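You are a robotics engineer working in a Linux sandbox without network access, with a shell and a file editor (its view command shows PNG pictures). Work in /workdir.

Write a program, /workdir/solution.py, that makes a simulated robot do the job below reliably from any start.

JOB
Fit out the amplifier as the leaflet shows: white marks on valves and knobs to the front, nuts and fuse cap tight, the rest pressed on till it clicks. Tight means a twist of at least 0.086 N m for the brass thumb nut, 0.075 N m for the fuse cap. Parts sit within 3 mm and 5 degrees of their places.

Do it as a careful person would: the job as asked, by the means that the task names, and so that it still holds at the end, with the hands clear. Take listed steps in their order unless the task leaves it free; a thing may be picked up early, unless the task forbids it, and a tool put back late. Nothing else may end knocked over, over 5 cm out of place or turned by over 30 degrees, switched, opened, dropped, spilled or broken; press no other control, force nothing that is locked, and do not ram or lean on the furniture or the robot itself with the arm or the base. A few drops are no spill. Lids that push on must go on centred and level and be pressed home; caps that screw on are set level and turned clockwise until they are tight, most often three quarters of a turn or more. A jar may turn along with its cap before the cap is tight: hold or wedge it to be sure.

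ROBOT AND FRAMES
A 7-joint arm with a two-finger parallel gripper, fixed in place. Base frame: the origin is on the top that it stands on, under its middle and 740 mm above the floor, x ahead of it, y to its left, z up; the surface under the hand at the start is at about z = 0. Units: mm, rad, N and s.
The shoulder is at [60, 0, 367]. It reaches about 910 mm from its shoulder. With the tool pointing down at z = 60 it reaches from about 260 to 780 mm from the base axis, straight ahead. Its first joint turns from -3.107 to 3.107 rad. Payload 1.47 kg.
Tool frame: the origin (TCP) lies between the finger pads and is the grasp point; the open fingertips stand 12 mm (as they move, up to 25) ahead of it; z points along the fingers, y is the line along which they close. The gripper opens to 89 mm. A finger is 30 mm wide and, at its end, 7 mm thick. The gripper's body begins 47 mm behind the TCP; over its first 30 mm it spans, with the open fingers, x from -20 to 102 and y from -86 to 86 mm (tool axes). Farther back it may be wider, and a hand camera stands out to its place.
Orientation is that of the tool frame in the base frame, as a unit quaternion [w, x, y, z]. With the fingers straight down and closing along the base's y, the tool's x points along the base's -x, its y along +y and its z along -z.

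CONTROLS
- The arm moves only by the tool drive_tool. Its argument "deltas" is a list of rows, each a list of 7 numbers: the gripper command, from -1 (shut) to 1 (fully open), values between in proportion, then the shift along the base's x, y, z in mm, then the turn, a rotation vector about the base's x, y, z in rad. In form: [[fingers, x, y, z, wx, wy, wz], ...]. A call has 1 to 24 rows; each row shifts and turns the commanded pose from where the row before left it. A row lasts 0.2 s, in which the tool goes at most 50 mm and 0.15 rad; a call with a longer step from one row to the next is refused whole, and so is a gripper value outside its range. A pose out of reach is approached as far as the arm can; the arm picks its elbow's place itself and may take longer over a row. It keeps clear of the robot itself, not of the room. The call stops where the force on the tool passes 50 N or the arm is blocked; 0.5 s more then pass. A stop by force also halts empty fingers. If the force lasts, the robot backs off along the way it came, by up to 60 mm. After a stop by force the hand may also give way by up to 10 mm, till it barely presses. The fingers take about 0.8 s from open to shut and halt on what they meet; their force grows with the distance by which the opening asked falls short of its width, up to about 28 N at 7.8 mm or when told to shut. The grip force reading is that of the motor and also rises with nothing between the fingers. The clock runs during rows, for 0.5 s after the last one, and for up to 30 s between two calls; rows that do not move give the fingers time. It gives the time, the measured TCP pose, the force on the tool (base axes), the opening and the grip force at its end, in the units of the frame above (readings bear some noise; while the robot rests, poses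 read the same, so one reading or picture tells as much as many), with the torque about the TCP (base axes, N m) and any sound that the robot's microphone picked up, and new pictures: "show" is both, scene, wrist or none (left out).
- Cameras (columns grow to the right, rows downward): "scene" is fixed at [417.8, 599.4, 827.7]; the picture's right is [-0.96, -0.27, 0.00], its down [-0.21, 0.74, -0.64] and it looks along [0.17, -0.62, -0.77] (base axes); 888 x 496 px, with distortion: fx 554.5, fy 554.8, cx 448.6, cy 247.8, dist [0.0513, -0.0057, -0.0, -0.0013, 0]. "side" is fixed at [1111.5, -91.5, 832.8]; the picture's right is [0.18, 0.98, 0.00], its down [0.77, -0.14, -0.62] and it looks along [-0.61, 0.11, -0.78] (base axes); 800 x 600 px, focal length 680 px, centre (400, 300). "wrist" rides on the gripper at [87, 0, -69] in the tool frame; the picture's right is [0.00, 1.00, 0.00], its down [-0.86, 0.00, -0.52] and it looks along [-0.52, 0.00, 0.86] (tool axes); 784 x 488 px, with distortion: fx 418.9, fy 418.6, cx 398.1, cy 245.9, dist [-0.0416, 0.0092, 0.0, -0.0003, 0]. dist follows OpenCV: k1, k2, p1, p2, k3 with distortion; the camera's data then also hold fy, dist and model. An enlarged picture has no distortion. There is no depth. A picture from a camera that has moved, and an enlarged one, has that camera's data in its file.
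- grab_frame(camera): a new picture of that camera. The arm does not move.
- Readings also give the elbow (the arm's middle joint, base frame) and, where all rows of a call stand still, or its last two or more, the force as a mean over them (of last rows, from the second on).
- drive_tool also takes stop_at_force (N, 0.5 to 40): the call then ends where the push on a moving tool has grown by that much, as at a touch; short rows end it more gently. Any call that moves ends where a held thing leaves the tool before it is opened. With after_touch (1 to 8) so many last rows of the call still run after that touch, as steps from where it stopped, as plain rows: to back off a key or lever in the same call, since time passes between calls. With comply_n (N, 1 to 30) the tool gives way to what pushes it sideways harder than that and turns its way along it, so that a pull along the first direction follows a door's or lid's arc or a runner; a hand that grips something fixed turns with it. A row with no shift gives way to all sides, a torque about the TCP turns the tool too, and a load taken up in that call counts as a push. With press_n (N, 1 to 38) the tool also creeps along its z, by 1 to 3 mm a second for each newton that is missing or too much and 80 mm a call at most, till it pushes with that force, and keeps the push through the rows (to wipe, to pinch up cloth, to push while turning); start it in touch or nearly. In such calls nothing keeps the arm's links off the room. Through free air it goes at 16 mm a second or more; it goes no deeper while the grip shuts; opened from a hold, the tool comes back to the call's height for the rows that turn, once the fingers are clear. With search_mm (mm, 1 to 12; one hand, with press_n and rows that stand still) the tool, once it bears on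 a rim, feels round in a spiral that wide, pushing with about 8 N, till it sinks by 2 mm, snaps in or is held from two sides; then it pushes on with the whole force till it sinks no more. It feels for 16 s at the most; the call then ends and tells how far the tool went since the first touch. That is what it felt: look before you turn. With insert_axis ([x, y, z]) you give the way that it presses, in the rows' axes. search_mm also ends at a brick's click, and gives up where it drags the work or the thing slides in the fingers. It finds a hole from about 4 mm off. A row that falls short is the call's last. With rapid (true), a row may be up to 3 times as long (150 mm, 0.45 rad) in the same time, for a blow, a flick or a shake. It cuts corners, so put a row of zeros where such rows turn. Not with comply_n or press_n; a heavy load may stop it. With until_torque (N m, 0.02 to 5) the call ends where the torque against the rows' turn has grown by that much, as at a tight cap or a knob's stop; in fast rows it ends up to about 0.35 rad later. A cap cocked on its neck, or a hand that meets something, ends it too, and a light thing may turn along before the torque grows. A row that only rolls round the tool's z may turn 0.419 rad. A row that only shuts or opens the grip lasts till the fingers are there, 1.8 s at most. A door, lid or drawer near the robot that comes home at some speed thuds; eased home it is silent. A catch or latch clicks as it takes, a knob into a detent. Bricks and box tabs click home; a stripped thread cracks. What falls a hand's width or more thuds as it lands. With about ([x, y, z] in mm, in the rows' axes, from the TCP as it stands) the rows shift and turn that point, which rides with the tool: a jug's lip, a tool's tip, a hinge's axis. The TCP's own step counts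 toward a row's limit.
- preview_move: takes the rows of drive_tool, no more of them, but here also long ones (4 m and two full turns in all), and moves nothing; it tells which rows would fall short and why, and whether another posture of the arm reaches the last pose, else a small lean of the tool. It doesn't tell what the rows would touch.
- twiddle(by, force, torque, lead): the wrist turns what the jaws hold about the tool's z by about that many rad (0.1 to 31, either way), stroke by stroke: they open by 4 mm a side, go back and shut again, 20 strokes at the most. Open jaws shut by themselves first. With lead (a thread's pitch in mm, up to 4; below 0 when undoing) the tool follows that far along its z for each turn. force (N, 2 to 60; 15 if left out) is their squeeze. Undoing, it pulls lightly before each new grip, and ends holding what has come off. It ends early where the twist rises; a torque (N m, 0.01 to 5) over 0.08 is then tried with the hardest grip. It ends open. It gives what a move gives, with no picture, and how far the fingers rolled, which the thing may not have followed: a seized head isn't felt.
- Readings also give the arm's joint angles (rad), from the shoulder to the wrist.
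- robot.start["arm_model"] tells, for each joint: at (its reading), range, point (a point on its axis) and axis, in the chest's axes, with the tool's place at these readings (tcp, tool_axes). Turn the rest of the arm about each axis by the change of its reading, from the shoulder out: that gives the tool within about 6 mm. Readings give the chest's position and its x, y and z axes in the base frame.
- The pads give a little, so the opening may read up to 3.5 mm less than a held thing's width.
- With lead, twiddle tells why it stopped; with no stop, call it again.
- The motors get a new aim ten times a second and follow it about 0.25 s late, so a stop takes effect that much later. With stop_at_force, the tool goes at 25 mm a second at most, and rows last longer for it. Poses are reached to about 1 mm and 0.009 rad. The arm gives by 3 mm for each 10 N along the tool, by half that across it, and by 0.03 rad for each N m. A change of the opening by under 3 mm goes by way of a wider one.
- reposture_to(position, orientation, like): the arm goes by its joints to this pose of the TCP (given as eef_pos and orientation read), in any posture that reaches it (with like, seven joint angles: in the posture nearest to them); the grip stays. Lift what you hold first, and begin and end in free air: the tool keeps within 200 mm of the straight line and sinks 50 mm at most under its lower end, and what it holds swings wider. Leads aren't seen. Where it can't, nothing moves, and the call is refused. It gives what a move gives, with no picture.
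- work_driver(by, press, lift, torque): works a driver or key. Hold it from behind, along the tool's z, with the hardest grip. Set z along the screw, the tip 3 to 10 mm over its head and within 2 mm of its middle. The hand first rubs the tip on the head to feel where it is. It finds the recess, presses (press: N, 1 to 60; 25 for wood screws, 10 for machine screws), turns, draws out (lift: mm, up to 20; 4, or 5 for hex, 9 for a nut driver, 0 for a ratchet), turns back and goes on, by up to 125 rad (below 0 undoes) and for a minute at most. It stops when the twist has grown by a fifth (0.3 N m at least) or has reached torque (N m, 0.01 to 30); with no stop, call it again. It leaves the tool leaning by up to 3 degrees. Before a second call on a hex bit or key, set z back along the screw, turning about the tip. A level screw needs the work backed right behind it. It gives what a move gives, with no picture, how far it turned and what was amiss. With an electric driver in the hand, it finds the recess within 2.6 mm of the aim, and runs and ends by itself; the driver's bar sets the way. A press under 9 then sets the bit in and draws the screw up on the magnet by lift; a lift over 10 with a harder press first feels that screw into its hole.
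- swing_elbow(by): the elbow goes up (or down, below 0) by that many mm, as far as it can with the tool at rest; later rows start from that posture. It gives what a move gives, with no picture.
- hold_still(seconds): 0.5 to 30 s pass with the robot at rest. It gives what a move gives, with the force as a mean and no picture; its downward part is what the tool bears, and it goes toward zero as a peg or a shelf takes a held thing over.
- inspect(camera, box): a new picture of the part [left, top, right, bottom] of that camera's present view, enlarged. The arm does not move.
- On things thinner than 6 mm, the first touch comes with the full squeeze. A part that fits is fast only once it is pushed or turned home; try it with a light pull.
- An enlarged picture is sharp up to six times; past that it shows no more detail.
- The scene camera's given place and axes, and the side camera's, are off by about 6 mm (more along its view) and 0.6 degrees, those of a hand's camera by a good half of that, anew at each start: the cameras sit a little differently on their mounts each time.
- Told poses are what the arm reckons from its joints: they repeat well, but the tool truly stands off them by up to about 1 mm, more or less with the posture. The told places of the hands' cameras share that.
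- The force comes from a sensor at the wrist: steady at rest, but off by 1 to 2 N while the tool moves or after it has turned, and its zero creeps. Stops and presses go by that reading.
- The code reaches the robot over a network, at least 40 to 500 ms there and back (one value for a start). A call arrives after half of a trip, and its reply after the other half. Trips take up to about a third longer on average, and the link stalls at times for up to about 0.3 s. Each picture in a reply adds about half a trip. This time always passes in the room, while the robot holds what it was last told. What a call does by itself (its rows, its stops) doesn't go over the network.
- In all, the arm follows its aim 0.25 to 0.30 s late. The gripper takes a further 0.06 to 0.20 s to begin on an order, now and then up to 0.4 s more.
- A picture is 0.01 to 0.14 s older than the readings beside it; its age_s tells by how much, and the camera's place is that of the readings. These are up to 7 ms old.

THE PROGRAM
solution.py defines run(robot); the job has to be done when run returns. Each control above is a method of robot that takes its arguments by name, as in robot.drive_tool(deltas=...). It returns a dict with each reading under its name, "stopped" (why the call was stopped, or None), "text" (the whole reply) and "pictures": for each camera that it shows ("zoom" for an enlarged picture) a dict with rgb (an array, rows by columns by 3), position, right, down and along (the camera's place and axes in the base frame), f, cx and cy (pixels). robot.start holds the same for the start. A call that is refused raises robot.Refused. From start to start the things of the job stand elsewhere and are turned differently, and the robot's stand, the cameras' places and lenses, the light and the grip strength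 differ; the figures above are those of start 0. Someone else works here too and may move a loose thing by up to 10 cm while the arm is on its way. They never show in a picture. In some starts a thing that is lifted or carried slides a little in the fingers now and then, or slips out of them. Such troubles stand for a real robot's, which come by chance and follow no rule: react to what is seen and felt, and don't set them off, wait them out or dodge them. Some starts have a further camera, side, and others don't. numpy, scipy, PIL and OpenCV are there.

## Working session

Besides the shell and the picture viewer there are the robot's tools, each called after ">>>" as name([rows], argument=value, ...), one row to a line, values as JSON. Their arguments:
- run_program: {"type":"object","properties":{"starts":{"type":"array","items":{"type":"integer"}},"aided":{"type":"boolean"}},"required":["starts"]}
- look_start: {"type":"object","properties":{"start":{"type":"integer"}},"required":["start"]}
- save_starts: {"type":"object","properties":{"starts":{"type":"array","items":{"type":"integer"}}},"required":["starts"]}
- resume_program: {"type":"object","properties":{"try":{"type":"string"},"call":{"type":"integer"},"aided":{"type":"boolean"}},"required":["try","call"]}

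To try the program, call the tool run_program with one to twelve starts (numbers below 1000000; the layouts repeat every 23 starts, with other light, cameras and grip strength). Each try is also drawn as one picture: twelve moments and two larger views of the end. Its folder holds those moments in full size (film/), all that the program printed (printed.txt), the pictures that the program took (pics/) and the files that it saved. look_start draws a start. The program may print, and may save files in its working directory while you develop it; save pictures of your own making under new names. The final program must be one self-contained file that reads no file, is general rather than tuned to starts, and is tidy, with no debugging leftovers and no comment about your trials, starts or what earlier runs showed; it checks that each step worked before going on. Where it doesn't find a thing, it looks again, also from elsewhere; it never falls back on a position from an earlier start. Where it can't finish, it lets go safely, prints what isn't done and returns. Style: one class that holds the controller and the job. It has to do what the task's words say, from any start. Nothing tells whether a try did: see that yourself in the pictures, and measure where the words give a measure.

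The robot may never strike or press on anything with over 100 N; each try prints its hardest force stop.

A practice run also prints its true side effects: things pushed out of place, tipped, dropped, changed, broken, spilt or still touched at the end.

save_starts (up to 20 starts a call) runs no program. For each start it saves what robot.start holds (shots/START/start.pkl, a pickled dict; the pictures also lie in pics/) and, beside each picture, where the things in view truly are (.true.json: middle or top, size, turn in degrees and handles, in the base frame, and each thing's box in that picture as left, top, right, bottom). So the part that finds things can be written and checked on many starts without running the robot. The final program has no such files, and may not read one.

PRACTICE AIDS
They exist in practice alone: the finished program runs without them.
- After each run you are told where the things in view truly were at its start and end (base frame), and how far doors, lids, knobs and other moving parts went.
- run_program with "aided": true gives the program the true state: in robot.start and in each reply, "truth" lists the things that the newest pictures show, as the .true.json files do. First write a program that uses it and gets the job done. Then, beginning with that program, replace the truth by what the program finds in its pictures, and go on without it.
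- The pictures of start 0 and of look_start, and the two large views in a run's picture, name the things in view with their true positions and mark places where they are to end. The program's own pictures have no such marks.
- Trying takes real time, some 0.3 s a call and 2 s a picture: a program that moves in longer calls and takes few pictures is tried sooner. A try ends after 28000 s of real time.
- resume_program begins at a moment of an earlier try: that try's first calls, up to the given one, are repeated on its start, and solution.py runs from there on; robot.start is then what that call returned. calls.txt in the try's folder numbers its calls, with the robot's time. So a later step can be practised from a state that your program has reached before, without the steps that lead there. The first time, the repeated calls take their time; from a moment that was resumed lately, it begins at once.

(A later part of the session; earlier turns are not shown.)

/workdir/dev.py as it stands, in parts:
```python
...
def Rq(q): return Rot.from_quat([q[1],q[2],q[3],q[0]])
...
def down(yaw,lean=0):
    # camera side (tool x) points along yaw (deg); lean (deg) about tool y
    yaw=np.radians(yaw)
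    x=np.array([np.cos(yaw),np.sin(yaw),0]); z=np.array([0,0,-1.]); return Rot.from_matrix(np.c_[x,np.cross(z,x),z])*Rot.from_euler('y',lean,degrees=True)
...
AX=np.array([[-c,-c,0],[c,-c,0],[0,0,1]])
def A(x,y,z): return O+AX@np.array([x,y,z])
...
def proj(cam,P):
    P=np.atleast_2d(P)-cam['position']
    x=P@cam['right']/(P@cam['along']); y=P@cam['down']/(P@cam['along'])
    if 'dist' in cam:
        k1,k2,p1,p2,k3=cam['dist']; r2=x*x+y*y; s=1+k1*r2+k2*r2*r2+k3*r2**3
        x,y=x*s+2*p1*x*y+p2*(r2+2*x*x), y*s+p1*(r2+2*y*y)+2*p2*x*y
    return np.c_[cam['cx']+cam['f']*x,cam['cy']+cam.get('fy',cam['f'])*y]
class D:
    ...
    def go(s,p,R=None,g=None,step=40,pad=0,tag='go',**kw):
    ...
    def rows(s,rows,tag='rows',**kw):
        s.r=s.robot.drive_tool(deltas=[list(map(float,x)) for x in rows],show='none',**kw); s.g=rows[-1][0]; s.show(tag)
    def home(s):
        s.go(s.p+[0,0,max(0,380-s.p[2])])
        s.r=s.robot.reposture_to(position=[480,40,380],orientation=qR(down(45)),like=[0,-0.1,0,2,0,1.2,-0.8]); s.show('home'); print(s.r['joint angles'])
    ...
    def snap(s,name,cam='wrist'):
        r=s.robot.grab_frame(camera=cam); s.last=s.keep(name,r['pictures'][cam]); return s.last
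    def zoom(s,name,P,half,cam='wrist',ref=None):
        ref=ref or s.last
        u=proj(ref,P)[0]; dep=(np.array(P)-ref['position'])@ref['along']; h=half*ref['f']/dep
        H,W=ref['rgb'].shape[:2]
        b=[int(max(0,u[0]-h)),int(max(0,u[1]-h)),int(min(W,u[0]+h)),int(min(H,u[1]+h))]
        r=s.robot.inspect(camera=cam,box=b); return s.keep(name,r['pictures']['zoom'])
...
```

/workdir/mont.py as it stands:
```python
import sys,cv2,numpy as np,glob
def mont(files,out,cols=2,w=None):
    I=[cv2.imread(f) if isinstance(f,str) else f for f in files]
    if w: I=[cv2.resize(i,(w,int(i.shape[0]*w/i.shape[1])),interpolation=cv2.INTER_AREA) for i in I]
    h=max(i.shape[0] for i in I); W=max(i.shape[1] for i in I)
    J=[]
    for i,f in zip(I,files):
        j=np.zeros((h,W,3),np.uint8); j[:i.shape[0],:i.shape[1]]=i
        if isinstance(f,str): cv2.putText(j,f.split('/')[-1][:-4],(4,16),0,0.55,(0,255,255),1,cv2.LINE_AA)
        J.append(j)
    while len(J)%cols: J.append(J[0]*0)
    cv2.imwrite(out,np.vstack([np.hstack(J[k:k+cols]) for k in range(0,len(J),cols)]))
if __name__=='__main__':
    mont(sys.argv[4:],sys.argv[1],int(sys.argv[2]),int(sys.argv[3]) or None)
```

```bash
cd /workdir; cat > vis.py <<'EOF'
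from dev import *
from scipy.optimize import least_squares
from scipy import ndimage as ndi
from mont import mont
def load(f): return pickle.load(open(f+'.pkl','rb'))
def corrected(c,k):
    """k: camera shift (tool axes) and turn"""
    c=dict(c); Rt=Rq(c['q']); W=Rot.from_rotvec(Rt.apply(k[3:6]))
    c['position']=c['position']+Rt.apply(k[:3])
    M=np.array([c['right'],c['down'],c['along']]); u,_,v=np.linalg.svd(M); M=u@v
    for n,a in zip(('right','down','along'),M): c[n]=W.apply(a)
    return c
def rectify(c,P,half,res,ax=AX):
    g=np.arange(-half[0],half[0]+res/2,res); h=np.arange(-half[1],half[1]+res/2,res)
    X,Y=np.meshgrid(g,h); Q=P+X.reshape(-1,1)*ax[:,0]+Y.reshape(-1,1)*ax[:,1]
    u=proj(c,Q).reshape(*X.shape,2).astype(np.float32)
    return cv2.remap(c['rgb'],u[...,0],u[...,1],cv2.INTER_LINEAR),g,h
def back(c,uv,z):
    uv=np.atleast_2d(uv).astype(float); x=(uv[:,0]-c['cx'])/c['f']; y=(uv[:,1]-c['cy'])/c.get('fy',c['f'])
    if 'dist' in c:
        q=cv2.undistortPoints(np.c_[x,y][:,None],np.eye(3),np.array(c['dist']))[:,0]; x,y=q.T
    r=x[:,None]*c['right']+y[:,None]*c['down']+c['along']
    return c['position']+r*((z-c['position'][2])/r[:,2])[:,None]
EOF
cat > t2.py <<'EOF'
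from vis import *
ims=[]
for k in (0,1,5,10):
    c=load(f'runs/007_start0/c{k:02d}z'); im,g,h=rectify(c,A(0,0,70),(120,30),0.2); ims.append(im[:,:,::-1])
cv2.imwrite('view/a.png',np.vstack(ims))
EOF
python3 t2.py; R=runs/007_start0; python3 mont.py view/b.png 3 600 $R/amp_*.png $R/R1_*.png
```

```text
(no output)
```

View /workdir/view/a.png

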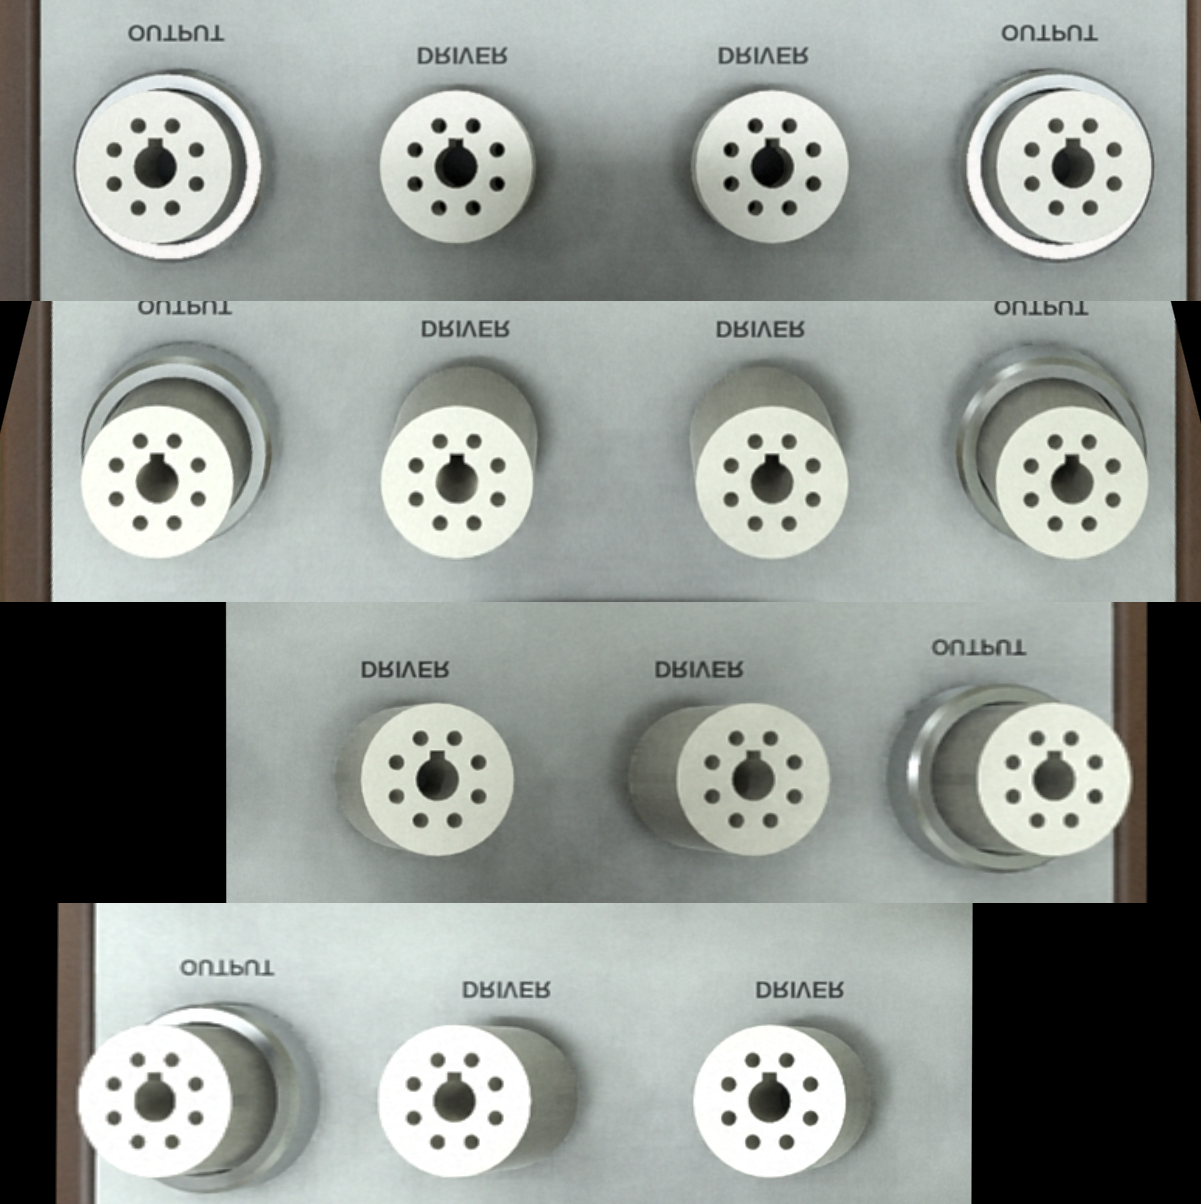

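View /workdir/view/b.png

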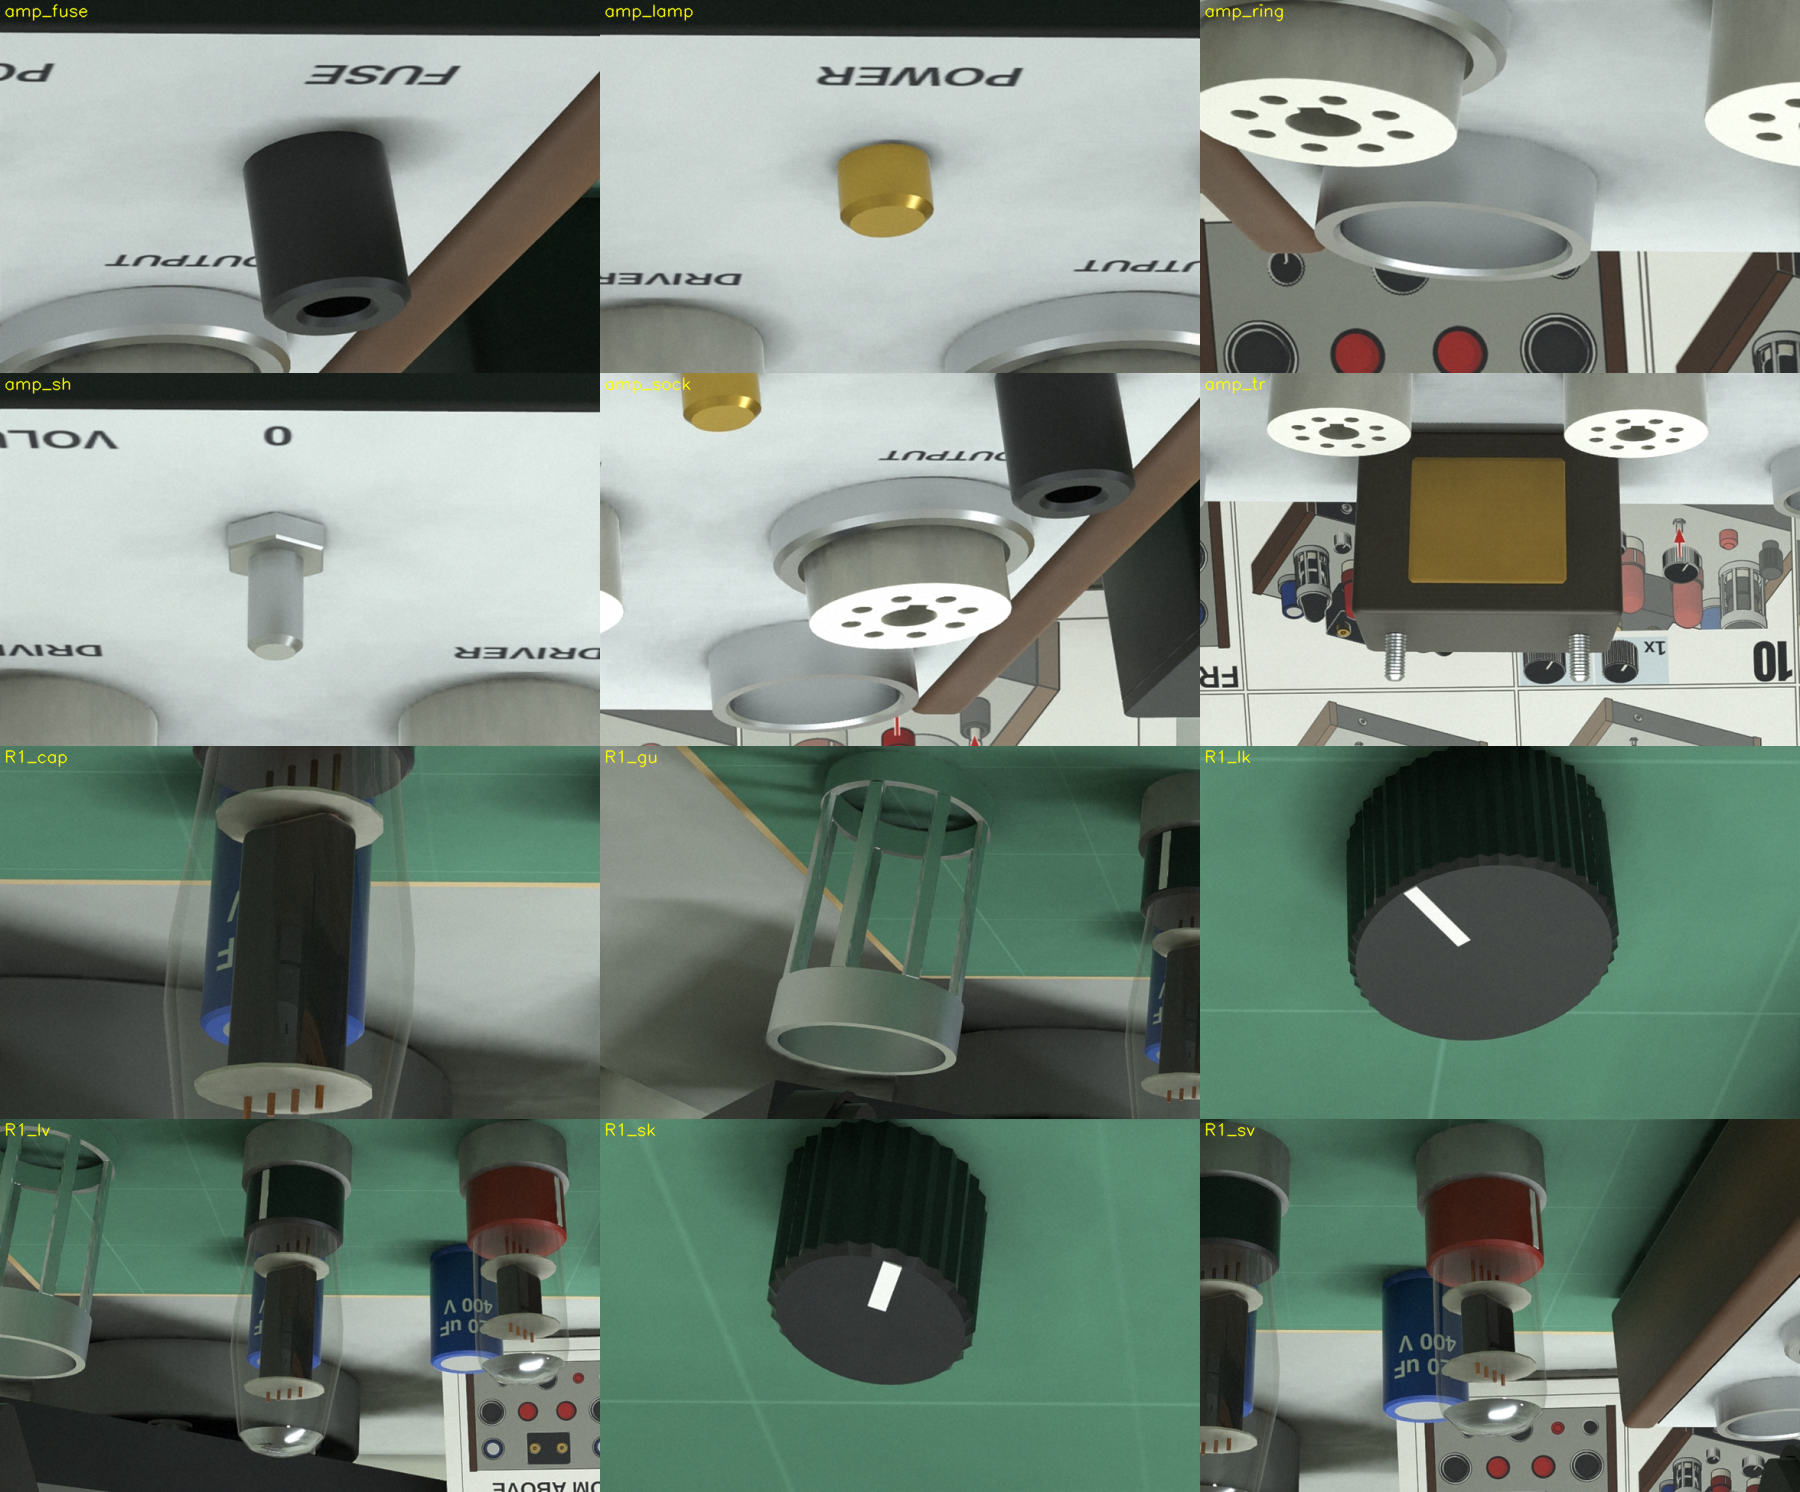

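```bash
cd /workdir; cat >> vis.py <<'EOF'
PIN=np.array([[8.73*np.cos(a),8.73*np.sin(a),0] for a in np.radians(22.5+45*np.arange(8))])
def sock_t(res):
    n=int(13/res); g=np.arange(-n,n+1)*res; X,Y=np.meshgrid(g,g)
    d=np.hypot(X,Y)-4.2
    for p in PIN: d=np.minimum(d,np.hypot(X-p[0],Y-p[1])-1.5)
    return np.clip(d/res+.5,0,1).astype(np.float32)
def socket(c,P,ax=AX,search=10,res=0.15):
    im,g,h=rectify(c,P,(13+search,13+search),res,ax); G=im.mean(2).astype(np.float32); T=sock_t(res)
    S=cv2.matchTemplate(G,T,cv2.TM_CCOEFF_NORMED); _,m,_,(i,j)=cv2.minMaxLoc(S); n=T.shape[0]//2
    if m<0.75: return None
    q=np.array([g[i+n],h[j+n],0]); out=[]
    a=np.linspace(0,2*np.pi,24,endpoint=False); r=np.arange(0.8,2.5,0.05)
    for p in PIN:
        o=(q+p)[:2]
        for it in range(3):
            X=o[0]+np.cos(a)[:,None]*r; Y=o[1]+np.sin(a)[:,None]*r
            v=ndi.map_coordinates(G,[(Y-h[0])/res,(X-g[0])/res],order=1)
            d=np.clip(np.diff(v,axis=1),0,None)**2; e=(d*(r[1:]+r[:-1])/2).sum(1)/(d.sum(1)+1e-9)
            o=o+2*np.array([(e*np.cos(a)).mean(),(e*np.sin(a)).mean()])
        out.append(P+ax[:,0]*o[0]+ax[:,1]*o[1])
    return proj(c,np.array(out)),m
EOF
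cat > t3.py <<'EOF'
from vis import *
import sys,glob
R=sys.argv[1]
obs=[]
for f in sorted(glob.glob(R+'/c??z.pkl')):
    c=load(f[:-4])
    for i,x in enumerate((-90,-31,31,90)):
        s=socket(c,A(x,0,73))
        if s is not None: obs.append((c,i,s[0]))
def res(v,det=False):
    out=[]
    for c,i,uv in obs:
        cc=corrected(c,v[:6]); W=Rot.from_rotvec([v[12],v[13],v[9]])
        P=A(*v[6:9])+AX@np.zeros(3)+W.apply(PIN+[[-v[10],-v[11],v[11],v[10]][i],0,0])@AX.T
        e=(proj(cc,P)-uv)/cc['f']*((P[0]-cc['position'])@cc['along']); out.append(e.ravel())
        if det: print(c['name'],i,(AX.T@(back(cc,uv,P[:,2].mean())-P).mean(0))[:2], e.std(0))
    return np.concatenate(out)
v=np.r_[np.zeros(6),0,0,73,0,90,31,0,0]
s=least_squares(res,v); v=s.x; res(v,True)
print('cam',v[:3],np.degrees(v[3:6]),'amp',v[6:9],np.degrees(v[[9,12,13]]),v[10:12],'rms',np.sqrt((s.fun**2).mean()))
np.save(R+'/k.npy',v)
EOF
python3 t3.py runs/007_start0
```

```text
c00z 0 [-0.2   0.01] [0.01 0.01]
c00z 1 [-0.16  0.01] [0.01 0.01]
c00z 2 [-0.06  0.01] [0.01 0.01]
c00z 3 [-0.08 -0.  ] [0.01 0.01]
c01z 0 [-0.1  0.2] [0.01 0.01]
c01z 1 [-0.05  0.2 ] [0.01 0.01]
c01z 2 [-0.02  0.21] [0.01 0.01]
c01z 3 [0.02 0.21] [0.02 0.01]
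c02z 0 [-0.1  -0.06] [0.01 0.01]
c02z 1 [-0.01 -0.07] [0.   0.01]
c03z 2 [-0.09 -0.01] [0.01 0.01]
c03z 3 [-0.11 -0.02] [0.01 0.01]
c04z 0 [ 0.15 -0.05] [0.01 0.01]
c04z 1 [ 0.19 -0.09] [0.01 0.01]
c04z 2 [ 0.17 -0.14] [0.01 0.01]
c04z 3 [ 0.16 -0.19] [0.01 0.01]
c05z 1 [-0.3   0.06] [0.01 0.01]
c05z 2 [-0.29  0.05] [0.01 0.01]
c05z 3 [-0.31  0.04] [0.01 0.02]
c06z 1 [ 0.18 -0.17] [0.01 0.02]
c06z 2 [ 0.15 -0.13] [0.01 0.02]
c06z 3 [ 0.14 -0.1 ] [0.01 0.02]
c07z 1 [-0.07 -0.08] [0.02 0.01]
c07z 2 [-0.06 -0.08] [0.01 0.01]
c08z 0 [0.07 0.12] [0.01 0.01]
c08z 1 [0.12 0.1 ] [0.01 0.01]
c08z 2 [0.13 0.09] [0.01 0.01]
c08z 3 [0.14 0.09] [0.01 0.02]
c09z 0 [ 0.21 -0.2 ] [0.01 0.01]
c09z 1 [ 0.19 -0.19] [0.01 0.01]
c09z 2 [ 0.13 -0.19] [0.01 0.01]
c10z 0 [ 0.13 -0.08] [0.01 0.01]
c10z 1 [ 0.13 -0.08] [0.01 0.01]
c10z 2 [ 0.07 -0.07] [0.01 0.01]
c11z 1 [0.07 0.24] [0.01 0.01]
c11z 2 [0.09 0.25] [0.02 0.01]
c12z 0 [-0.2   0.09] [0.01 0.01]
c12z 1 [-0.12  0.09] [0.01 0.01]
c12z 2 [-0.09  0.09] [0.01 0.01]
c12z 3 [-0.1   0.07] [0.02 0.01]
cam [-3.68  2.21 -2.28] [ 0.04  0.04 -0.  ] amp [ 0.74  7.35 75.62] [ 0.02 -0.07 -0.09] [90.02 31.01] rms 0.12495745675724033
```

```bash
cd /workdir; cat >> vis.py <<'EOF'
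def edges(c,P,N,reach,pol=0):
    """P model points, N outward directions (3D). returns edge pixel, image normal, strength"""
    G=c.get('G')
    if G is None: G=c['G']=cv2.GaussianBlur(c['rgb'].astype(np.float32),(0,0),0.9)
    u=proj(c,P); T=np.cross([0,0,1],N); t=proj(c,P+0.05*T)-u; n=np.c_[t[:,1],-t[:,0]]; n/=np.linalg.norm(n,axis=1)[:,None]
    n*=np.sign(((proj(c,P+0.05*N)-u)*n).sum(1))[:,None]
    sc=c['f']/((P[0]-c['position'])@c['along']); L=max(2,reach*sc); s=np.arange(-L,L+.01,.5)
    Q=(u[:,None]+n[:,None]*s[None,:,None]).astype(np.float32)
    v=cv2.remap(G,Q[...,0],Q[...,1],cv2.INTER_LINEAR,borderValue=(np.nan,)*3); d=np.gradient(v,axis=1)
    m=np.linalg.norm(d,axis=2)
    if pol: m=m*(d.sum(2)*pol>0)
    m=np.nan_to_num(m); j=m.argmax(1); ok=(j>0)&(j<len(s)-1); j=np.clip(j,1,len(s)-2); i=np.arange(len(j))
    a,b,e=m[i,j-1],m[i,j],m[i,j+1]; off=s[j]+.5*.5*(a-e)/(a-2*b+e-1e-9)
    return u+n*off[:,None],n,b*ok,sc
def fitcircle(cams,v,arc=None,pol=0,fix=(),reach=(1.5,1,0.6,0.4),F=A):
    v=np.array(v,float); free=[i for i in range(4) if i not in fix]
    for rc in reach:
        obs=[]
        for c in cams:
            a=np.linspace(0,2*np.pi,72,endpoint=False)
            if arc:
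                w=c['position']-F(*v[:3]); a=np.arctan2(w[1],w[0])+np.radians(np.linspace(arc[0],arc[1],50))
            N=np.c_[np.cos(a),np.sin(a),0*a]; P=F(*v[:3])+v[3]*N
            u=proj(c,P); H,W=c['rgb'].shape[:2]
            if (u.min()<0 or u[:,0].max()>W or u[:,1].max()>H): continue
            e,n,st,sc=edges(c,P,N,rc,pol); k=st>1.5; obs.append((c,N[k],e[k],n[k],sc))
        def res(x):
            w=v.copy(); w[free]=x
            return np.concatenate([((proj(c,F(*w[:3])+w[3]*N)-e)*n).sum(1)/sc for c,N,e,n,sc in obs])
        s=least_squares(res,v[free],loss='cauchy',f_scale=rc/4); v[free]=s.x
    return v,len(obs),np.median(abs(s.fun)).round(2)
def draw(c,circles,F=A,col=(0,0,255)):
    im=c['rgb'][:,:,::-1].copy(); a=np.linspace(0,2*np.pi,40,endpoint=False); N=np.c_[np.cos(a),np.sin(a),0*a]
    for x,y,z,r in circles:
        for u in proj(c,F(x,y,z)+r*N): cv2.circle(im,(int(u[0]*16),int(u[1]*16)),14,col,-1,cv2.LINE_AA,4)
    return im
def tri(obs):
    M=np.zeros((3,3)); b=np.zeros(3)
    for c,uv in obs:
        r=back(c,uv,c['position'][2]-100)[0]-c['position']; r/=np.linalg.norm(r); Q=np.eye(3)-np.outer(r,r); M+=Q; b+=Q@c['position']
    return np.linalg.solve(M,b)
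EOF
cat > t4.py <<'EOF'
from vis import *
import glob
k=np.load('runs/007_start0/k.npy')
L=lambda n:corrected(load('runs/'+n),k)
tc,fc,ta,fa,te,fe=[L('005_start0/'+n) for n in('top_c','front_c','top_a','front_a','top_e','front_e')]
S=lambda x,y,z:A(x+k[6],y+k[7],z+k[8])
toS=lambda p:toA(p)-k[6:9]
print('fuse',toS(tri([(tc,(533,157)),(fc,(546,205))])))
print('lamp',toS(tri([(tc,(297,166)),(fc,(304,186))])))
print('vol',toS(tri([(tc,(41,160)),(fc,(39,200))])))
print('inp',toS(tri([(te,(365,159)),(fe,(351,199))])))
print('ring',toS(tri([(ta,(492,402)),(fa,(460,383))])))
print('0 text',toS(tri([(tc,(43,63)),(fc,(40,62))])))
print('corner',toS(tri([(tc,(613,36)),(fc,(659,34))])))
t,f=L('005_start0/top'),L('005_start0/front')
print('stud',toS(tri([(ta,(168,463)),(f,(429,389))])))
# leaflet
z=load('runs/006_start13/scene'); s0=pickle.load(open('shots/0/start.pkl','rb'))['pictures']
import json
c=json.load(open('runs/004_start13/pics/003_zoom.json')); c={a:np.array(b) for a,b in c.items()}
print('TL',toA(tri([(c,(178,153)),(s0['side'],(41,193))])),'TR',toA(tri([(c,(582,21)),(s0['scene'],(783,153))])),'BL',toA(tri([(c,(345,479)),(s0['side'],(189,364))])),'BR',toA(back(s0['scene'],(671,302),0)[0]))
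EOF
python3 t4.py
```

```text
fuse [-96.46 -53.88   1.62]
lamp [-52.1  -53.96  -8.42]
vol [ -0.04 -53.98  -1.39]
inp [ 70.19 -53.85  -1.4 ]
ring [-90.28  62.14  -5.42]
0 text [ -0.3  -76.64 -15.3 ]
corner [-118.24  -81.84  -14.93]
stud [-22.05  62.19  40.59]
TL [-244.44  327.07  286.34] TR [191.35 345.3  276.34] BL [-246.85  186.81   30.31] BR [199.67 253.57   0.  ]
```

```bash
cd /workdir; cat > t5.py <<'EOF'
from vis import *
import glob
k=np.load('runs/007_start0/k.npy')
L=lambda n:corrected(load('runs/'+n),k)
S=lambda x,y,z:A(x+k[6],y+k[7],z+k[8])
cams=[corrected(load(f[:-4]),k) for f in glob.glob('runs/005_start0/top_*.pkl')+glob.glob('runs/005_start0/front_*.pkl')+glob.glob('runs/007_start0/amp_*.pkl')]
out=[]
for n,v,kw in [('socktop',(-90,0,0,15),{}),('ring out',(-90,62,-5,18.5),dict(arc=(100,260))),('ring in',(-90,62,-5,15.5),{}),('lamp',(-52,-54,-8,4),{}),('fuse o',(-96,-54,2,8),dict(arc=(100,260))),('fuse i',(-96,-54,1.5,3.3),{}),('vol',(0,-54,-1,2.3),{}),('collar',(-90,0,-10,19),dict(arc=(-80,80))),('collar i',(-90,0,-9,16.5),dict(arc=(-60,60)))]:
    r=fitcircle(cams,v,F=S,reach=(1,.6,.4),**kw); print(n,r); out.append(r[0])
mont([draw(L('007_start0/amp_'+n),out,S) for n in('fuse','lamp','sh','sock','ring')]+[draw(L('005_start0/top_c'),out,S)],'view/a.png',2)
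EOF
python3 t5.py
```

```text
socktop (array([-90.02,   0.27,  -0.16,  14.97]), 3, np.float64(0.05))
ring out (array([-89.91,  62.15,  -4.99,  18.55]), 2, np.float64(0.02))
ring in (array([-90.01,  62.21,  -4.98,  16.05]), 3, np.float64(0.06))
lamp (array([-51.99, -53.88,  -7.95,   4.03]), 4, np.float64(0.05))
fuse o (array([-96.08, -53.93,   2.68,   7.22]), 4, np.float64(0.06))
fuse i (array([-95.94, -53.94,   2.13,   3.48]), 4, np.float64(0.05))
vol (array([  0.01, -53.85,  -0.98,   2.22]), 5, np.float64(0.08))
collar (array([-90.79,   1.38, -10.97,  18.79]), 4, np.float64(0.05))
collar i (array([-90.31,   0.59, -10.47,  15.57]), 5, np.float64(0.07))
```

View /workdir/view/a.png

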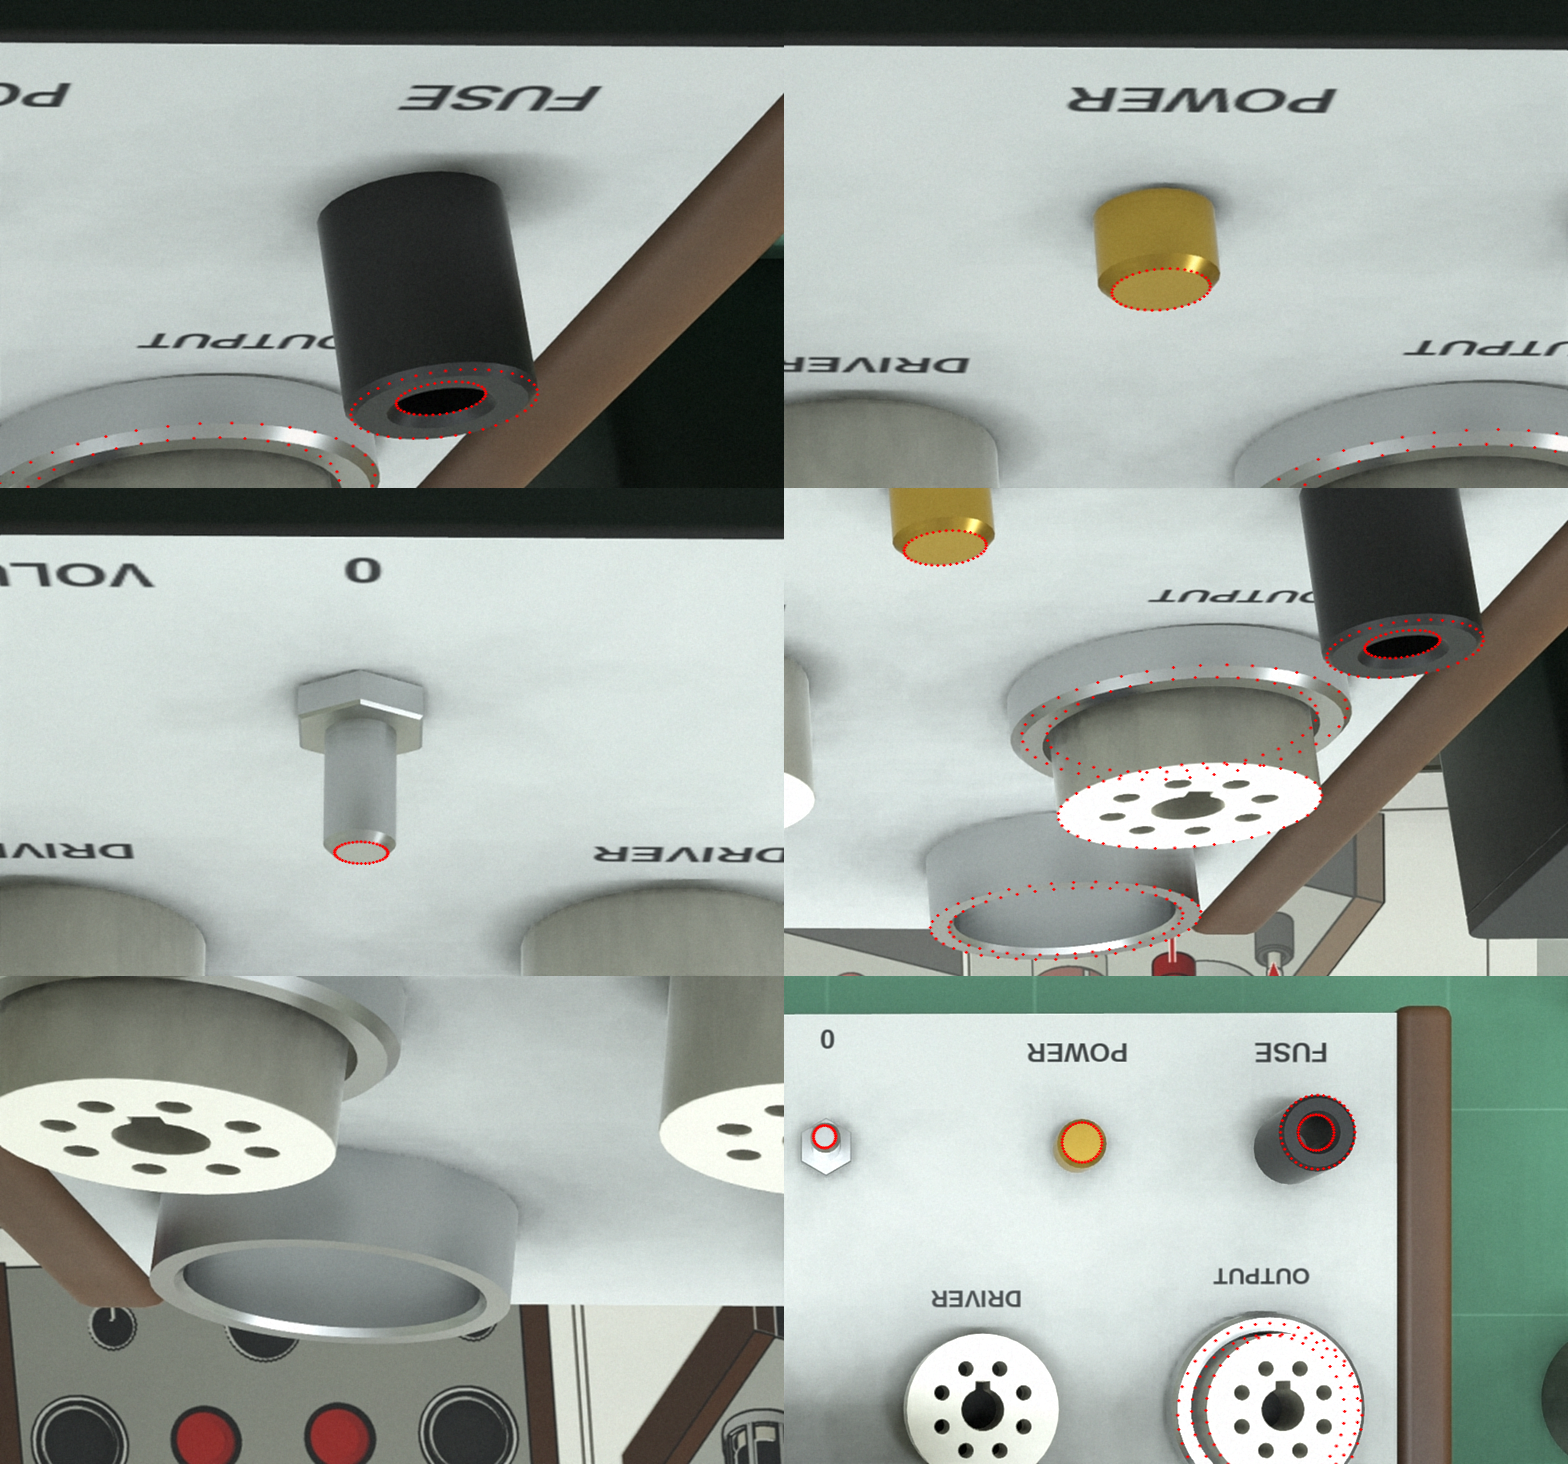

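```bash
cd /workdir; cat >> dev.py <<'EOF'
def S(x,y,z): return A(x+.74,y+7.35,z+60.6)
def M(x,y,z): return A(x+.7,y-.3,z+12.4)
def tip(op): return 12+np.sqrt(55**2-(op/2-9)**2)-42.04
def G(op): return op/44.4-1
def fine(d,p,R=None,n=4,tol=0.15):
    for i in range(n):
        d.go(p,R,pad=1,tag=' fine')
        if np.linalg.norm(d.p-p)<tol: break
def hand(d,name,z=15,half=30):
    if not hasattr(d,'w0'): d.w0=d.robot.start['pictures']['wrist'] if 'wrist' in d.robot.start['pictures'] else d.snap('w0')
    c=dict(d.w0); R=d.R; c['position']=d.p+R.apply([87,0,-69]); c['right']=R.apply([0,1,0]); c['down']=R.apply([-.8562,0,-.5167]); c['along']=R.apply([-.5167,0,.8562])
    return d.zoom(name,d.p+R.apply([0,0,z]),half,ref=c)
EOF
cat > solution.py <<'EOF'
import sys; sys.path.insert(0,'/workdir')
from dev import *
def run(robot):
    d=D(robot); d.home()
    R=down(48); z=47-22+tip(70)
    d.go(M(-200,90,160),R,g=G(84)); fine(d,M(-200,90,z),R)
    d.rows([[-1,0,0,0,0,0,0]]); hand(d,'cov0',20,45)
    d.go(M(-200,90,190)); R=down(45); d.go(S(0,62,140),R); fine(d,S(0,62,z+50),R); hand(d,'cov1',30,55)
    d.go(S(0,62,z-2),step=5,stop_at_force=6); hand(d,'cov2',20,45)
    d.rows([[-1,0,0,0,0,0,0]]*5,press_n=15); hand(d,'cov3',20,45)
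    d.rows([[G(82),0,0,0,0,0,0]]); d.go(S(0,62,130)); hand(d,'cov4',70,55)
    R=down(-10)
    d.go(M(-285,95,180),R,g=G(32)); z=3+25; fine(d,M(-285,95,z),R)
    d.rows([[-1,0,0,0,0,0,0]]); hand(d,'nut0',18,16)
    d.go(M(-285,95,180)); R=down(0); d.go(S(-22,62,130),R); fine(d,S(-22,62,z+60),R); hand(d,'nut1',22,20)
    d.go(S(-22,62,z+45),step=2,stop_at_force=3); hand(d,'nut2',22,20)
    d.rows([[-1,0,0,0,0,0,0]]*4,press_n=4)
    for i in range(6):
        d.rows([[-1,0,0,0,0,0,-0.15]]*3,press_n=4,until_torque=0.1)
    hand(d,'nut3',22,20)
EOF
```

```text
(no output)
```

>>> run_program(starts=[0])

```text
start 0: the program ran to its end; ended at 62 s after 47 calls; force stops 0; side effects: amp nut0 is still touched; picture: runs/008_start0/film.png
truly, at the start (base frame, mm): transformer cover middle [583.0, -216.0, 36.0], turned 138.0 degrees; long fuse middle [711.0, -74.0, 28.0], turned 135.0 degrees; brass thumb nut middle [640.0, -279.0, 19.0], turned 135.0 degrees; blue can capacitor middle [297.0, 64.0, 36.0], turned 135.0 degrees; small valve middle [636.0, -148.0, 53.0], turned 170.0 degrees; large valve middle [687.0, -199.0, 64.0], turned 114.0 degrees; valve guard middle [750.0, -255.0, 50.0], turned 135.0 degrees; brass thumb nut middle [679.0, -318.0, 19.0], turned 135.0 degrees; blue can capacitor middle [244.0, 117.0, 36.0], turned 135.0 degrees; small valve middle [368.0, 120.0, 53.0], turned 85.0 degrees; large valve middle [317.0, 171.0, 64.0], turned 165.0 degrees; valve guard middle [262.0, 233.0, 50.0], turned 135.0 degrees; fuse cap middle [757.0, -120.0, 24.0], turned 135.0 degrees; red lamp lens middle [803.0, -166.0, 20.0], turned 135.0 degrees; large volume knob middle [435.0, 202.0, 22.0], turned 175.0 degrees; small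 input knob middle [382.0, 255.0, 21.0], turned 110.0 degrees
truly, at the end (base frame, mm): transformer cover middle [457.0, -60.0, 86.0], turned 135.0 degrees; long fuse middle [711.0, -74.0, 28.0], turned 135.0 degrees; brass thumb nut middle [472.0, -75.0, 121.0], turned -10.0 degrees; blue can capacitor middle [297.0, 64.0, 36.0], turned 135.0 degrees; small valve middle [636.0, -148.0, 53.0], turned 170.0 degrees; large valve middle [687.0, -199.0, 64.0], turned 114.0 degrees; valve guard middle [750.0, -255.0, 50.0], turned 135.0 degrees; brass thumb nut middle [679.0, -318.0, 19.0], turned 135.0 degrees; blue can capacitor middle [244.0, 117.0, 36.0], turned 135.0 degrees; small valve middle [368.0, 120.0, 53.0], turned 85.0 degrees; large valve middle [317.0, 171.0, 64.0], turned 165.0 degrees; valve guard middle [262.0, 233.0, 50.0], turned 135.0 degrees; fuse cap middle [757.0, -120.0, 24.0], turned 135.0 degrees; red lamp lens middle [803.0, -166.0, 20.0], turned 135.0 degrees; large volume knob middle [435.0, 202.0, 22.0], turned 175.0 degrees; small input knob middle [382.0, 255.0, 21.0], turned 110.0 degrees
.01 -0.01] op 82.5 0.0 stop None []
go t 35.2 A [-284.54   94.75  190.7 ] F [-0.   -0.14  0.  ] M [0.03 0.   0.01] op 32.1 0.1 stop None []
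 fine t 36.9 A [-284.54   93.9    41.  ] F [ 0.21  0.07 -0.1 ] M [-0.01  0.03  0.  ] op 32.1 0.0 stop None []
 fine t 38.0 A [-284.12   94.75   40.9 ] F [ 0.14  0.   -0.1 ] M [-0.01  0.04  0.  ] op 32.1 0.1 stop None []
 fine t 39.1 A [-284.19   94.54   40.  ] F [0.14 0.   0.  ] M [0.   0.01 0.  ] op 32.1 0.2 stop None []
 fine t 40.2 A [-285.11   95.18   40.  ] F [0.07 0.07 0.  ] M [-0.01  0.01  0.  ] op 32.1 0.0 stop None []
rows t 41.5 A [-284.54   94.89   40.5 ] F [-0.   -0.14  0.2 ] M [0.01 0.   0.  ] op 17.1 27.8 stop None ['mean force: [-0.05, 0.0, 0.01]']
go t 43.3 A [-284.4    95.18  191.9 ] F [ 0.35  0.07 -0.5 ] M [-0.01  0.04 -0.01] op 17.1 27.8 stop None []
go t 45.4 A [-21.14  68.66 191.2 ] F [ 0.21 -0.07 -0.3 ] M [0.01 0.04 0.01] op 17.1 28.0 stop None []
 fine t 46.8 A [-21.14  69.37 148.3 ] F [ 0.35 -0.07 -0.1 ] M [0.01 0.04 0.  ] op 17.1 27.7 stop None []
 fine t 47.9 A [-21.14  69.37 148.1 ] F [ 0.21  0.35 -0.1 ] M [-0.05  0.04  0.  ] op 17.1 27.6 stop None []
 fine t 49.0 A [-21.78  69.44 149.4 ] F [ 0.14  0.14 -0.2 ] M [-0.03  0.01  0.  ] op 17.1 28.1 stop None []
 fine t 50.1 A [-20.86  69.93 148.8 ] F [ 0.14  0.   -0.2 ] M [0.   0.03 0.  ] op 17.1 27.8 stop None []
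go t 52.1 A [-21.43  69.37 141.8 ] F [-0.14 -0.    0.4 ] M [-0.02  0.01  0.01] op 17.1 28.0 stop stopped in row 5: the force on the tool changed by as much as was asked; the commanded pose now lies on the row's line, as far along as the tool got ["stopped in row 5: the force on the tool changed by as much as was asked; the commanded pose now lies on the row's line, as far along as the tool got"]
rows t 53.9 A [-21.43  69.37 141.8 ] F [0.85 0.71 3.2 ] M [ 0.01 -0.04  0.01] op 17.1 27.9 stop None ['mean force: [-1.61, 0.09, 3.82]']
rows t 55.2 A [-21.43  69.37 141.7 ] F [0.85 0.99 3.1 ] M [-0.03 -0.03  0.02] op 17.1 28.2 stop None []
rows t 56.5 A [-21.43  69.37 141.7 ] F [0.99 0.57 3.3 ] M [ 0.02 -0.02  0.03] op 17.1 28.0 stop None []
rows t 57.8 A [-21.5  69.3 141.6] F [0.99 0.85 3.5 ] M [ 0.04 -0.02  0.03] op 17.1 28.2 stop None []
rows t 59.1 A [-21.57  69.37 141.6 ] F [1.06 1.2  2.8 ] M [0.01 0.02 0.03] op 17.1 28.0 stop None []
rows t 60.4 A [-21.57  69.37 141.5 ] F [0.78 0.92 3.2 ] M [ 0.08 -0.06  0.04] op 17.1 27.8 stop None []
rows t 61.7 A [-21.57  69.37 141.5 ] F [0.92 1.2  3.3 ] M [ 0.01 -0.04  0.05] op 17.1 28.2 stop None []
```

```bash
cd /workdir; R=runs/008_start0; head -22 $R/printed.txt | cut -c1-230; python3 mont.py view/a.png 3 600 $R/cov?.png $R/nut?.png; cat $R/calls.txt | tr '\n' ';'
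```

```text
go t 1.3 A [-18.46 262.27 380.4 ] F [ 0.07  0.21 -0.5 ] M [-0.03 -0.    0.  ] op 88.8 0.1 stop None []
home t 5.7 A [ 54.45 -17.54 380.4 ] F [ 0.    0.28 -0.1 ] M [-0.09 -0.01 -0.04] op 88.8 0.1 stop None []
[0.021, -0.188, 0.07, 2.087, 0.01, 1.243, -0.702]
go t 8.2 A [-200.11   89.94  171.8 ] F [-0.07 -0.21 -0.1 ] M [-0.03 -0.03 -0.03] op 84.0 0.1 stop None []
 fine t 9.7 A [-199.4    90.51   55.9 ] F [-0.35  0.07 -0.2 ] M [-0.06 -0.06 -0.04] op 84.0 0.1 stop None []
 fine t 10.8 A [-198.77   89.17   55.8 ] F [-0.   -0.14 -0.2 ] M [-0.03 -0.01 -0.04] op 84.0 0.0 stop None []
 fine t 11.9 A [-199.83   89.52   55.7 ] F [-0.07 -0.21 -0.2 ] M [-0.01 -0.01 -0.05] op 84.0 0.1 stop None []
 fine t 13.0 A [-199.76   89.59   55.8 ] F [ 0.07 -0.07 -0.3 ] M [-0.05 -0.01 -0.05] op 84.0 0.1 stop None []
rows t 14.9 A [-199.4   89.8   56.1] F [ 0.07 -0.07  0.  ] M [-0.06 -0.01 -0.03] op 69.9 27.5 stop None ['mean force: [-0.1, 0.01, 0.17]']
go t 16.8 A [-199.33   90.01  202.7 ] F [ 0.14 -0.14 -1.4 ] M [-0.04  0.01 -0.05] op 69.9 27.9 stop None []
go t 18.7 A [  1.13  69.86 199.9 ] F [ 0.   0.  -1.4] M [-0.06 -0.01 -0.04] op 69.9 27.1 stop None []
 fine t 20.1 A [  0.42  69.16 154.9 ] F [ 0.   0.  -1.3] M [-0.06 -0.01 -0.05] op 69.9 27.9 stop None []
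 fine t 21.2 A [  0.64  69.08 153.7 ] F [-0.21  0.07 -1.1 ] M [-0.06 -0.04 -0.04] op 69.9 27.5 stop None []
 fine t 22.3 A [  0.71  69.16 154.4 ] F [-0.14  0.14 -1.2 ] M [-0.07 -0.04 -0.04] op 69.9 28.1 stop None []
 fine t 23.4 A [  0.71  69.3  154.1 ] F [ 0.   0.  -1.1] M [-0.06 -0.01 -0.05] op 69.9 27.9 stop None []
go t 26.8 A [  0.64  69.23 106.1 ] F [0.14 0.   0.  ] M [0.03 0.03 0.01] op 69.9 27.6 stop stopped in row 11: the force on the tool changed by as much as was asked; the commanded pose now lies on the row's line, as far along as th
rows t 28.7 A [ -0.28  68.73 105.9 ] F [ 3.96  1.98 14.3 ] M [ 0.07 -0.14 -0.05] op 69.9 28.0 stop None ['mean force: [-4.27, 1.01, 13.02]']
rows t 31.1 A [ -0.21  68.8  105.8 ] F [-0.07 -0.07  0.  ] M [ 0.02 -0.01  0.  ] op 82.5 0.1 stop None ['mean force: [-0.09, -0.01, 0.06]']
go t 32.5 A [  2.12  70.43 185.7 ] F [ 0.14 -0.28  0.  ] M [ 0.05  0.01 -0.01] op 82.5 0.0 stop None []
go t 35.2 A [-284.54   94.75  190.7 ] F [-0.   -0.14  0.  ] M [0.03 0.   0.01] op 32.1 0.1 stop None []
 fine t 36.9 A [-284.54   93.9    41.  ] F [ 0.21  0.07 -0.1 ] M [-0.01  0.03  0.  ] op 32.1 0.0 stop None []
 fine t 38.0 A [-284.12   94.75   40.9 ] F [ 0.14  0.   -0.1 ] M [-0.01  0.04  0.  ] op 32.1 0.1 stop None []
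1 1.3 s drive_tool;2 5.7 s reposture_to;3 8.2 s drive_tool;4 9.7 s drive_tool;5 10.8 s drive_tool;6 11.9 s drive_tool;7 13.0 s drive_tool;8 14.9 s drive_tool;9 15.1 s inspect;10 16.8 s drive_tool;11 18.7 s drive_tool;12 20.1 s drive_tool;13 21.2 s drive_tool;14 22.3 s drive_tool;15 23.4 s drive_tool;16 23.6 s inspect;17 26.8 s drive_tool;18 26.9 s inspect;19 28.7 s drive_tool;20 28.9 s inspect;21 31.1 s drive_tool;22 32.5 s drive_tool;23 32.6 s inspect;24 35.2 s drive_tool;25 36.9 s drive_tool;26 38.0 s drive_tool;27 39.1 s drive_tool;28 40.2 s drive_tool;29 41.5 s drive_tool;30 41.7 s inspect;31 43.3 s drive_tool;32 45.4 s drive_tool;33 46.8 s drive_tool;34 47.9 s drive_tool;35 49.0 s drive_tool;36 50.1 s drive_tool;37 50.3 s inspect;38 52.1 s drive_tool;39 52.2 s inspect;40 53.9 s drive_tool;41 55.2 s drive_tool;42 56.5 s drive_tool;43 57.8 s drive_tool;44 59.1 s drive_tool;45 60.4 s drive_tool;46 61.7 s drive_tool;47 61.9 s inspect;
```

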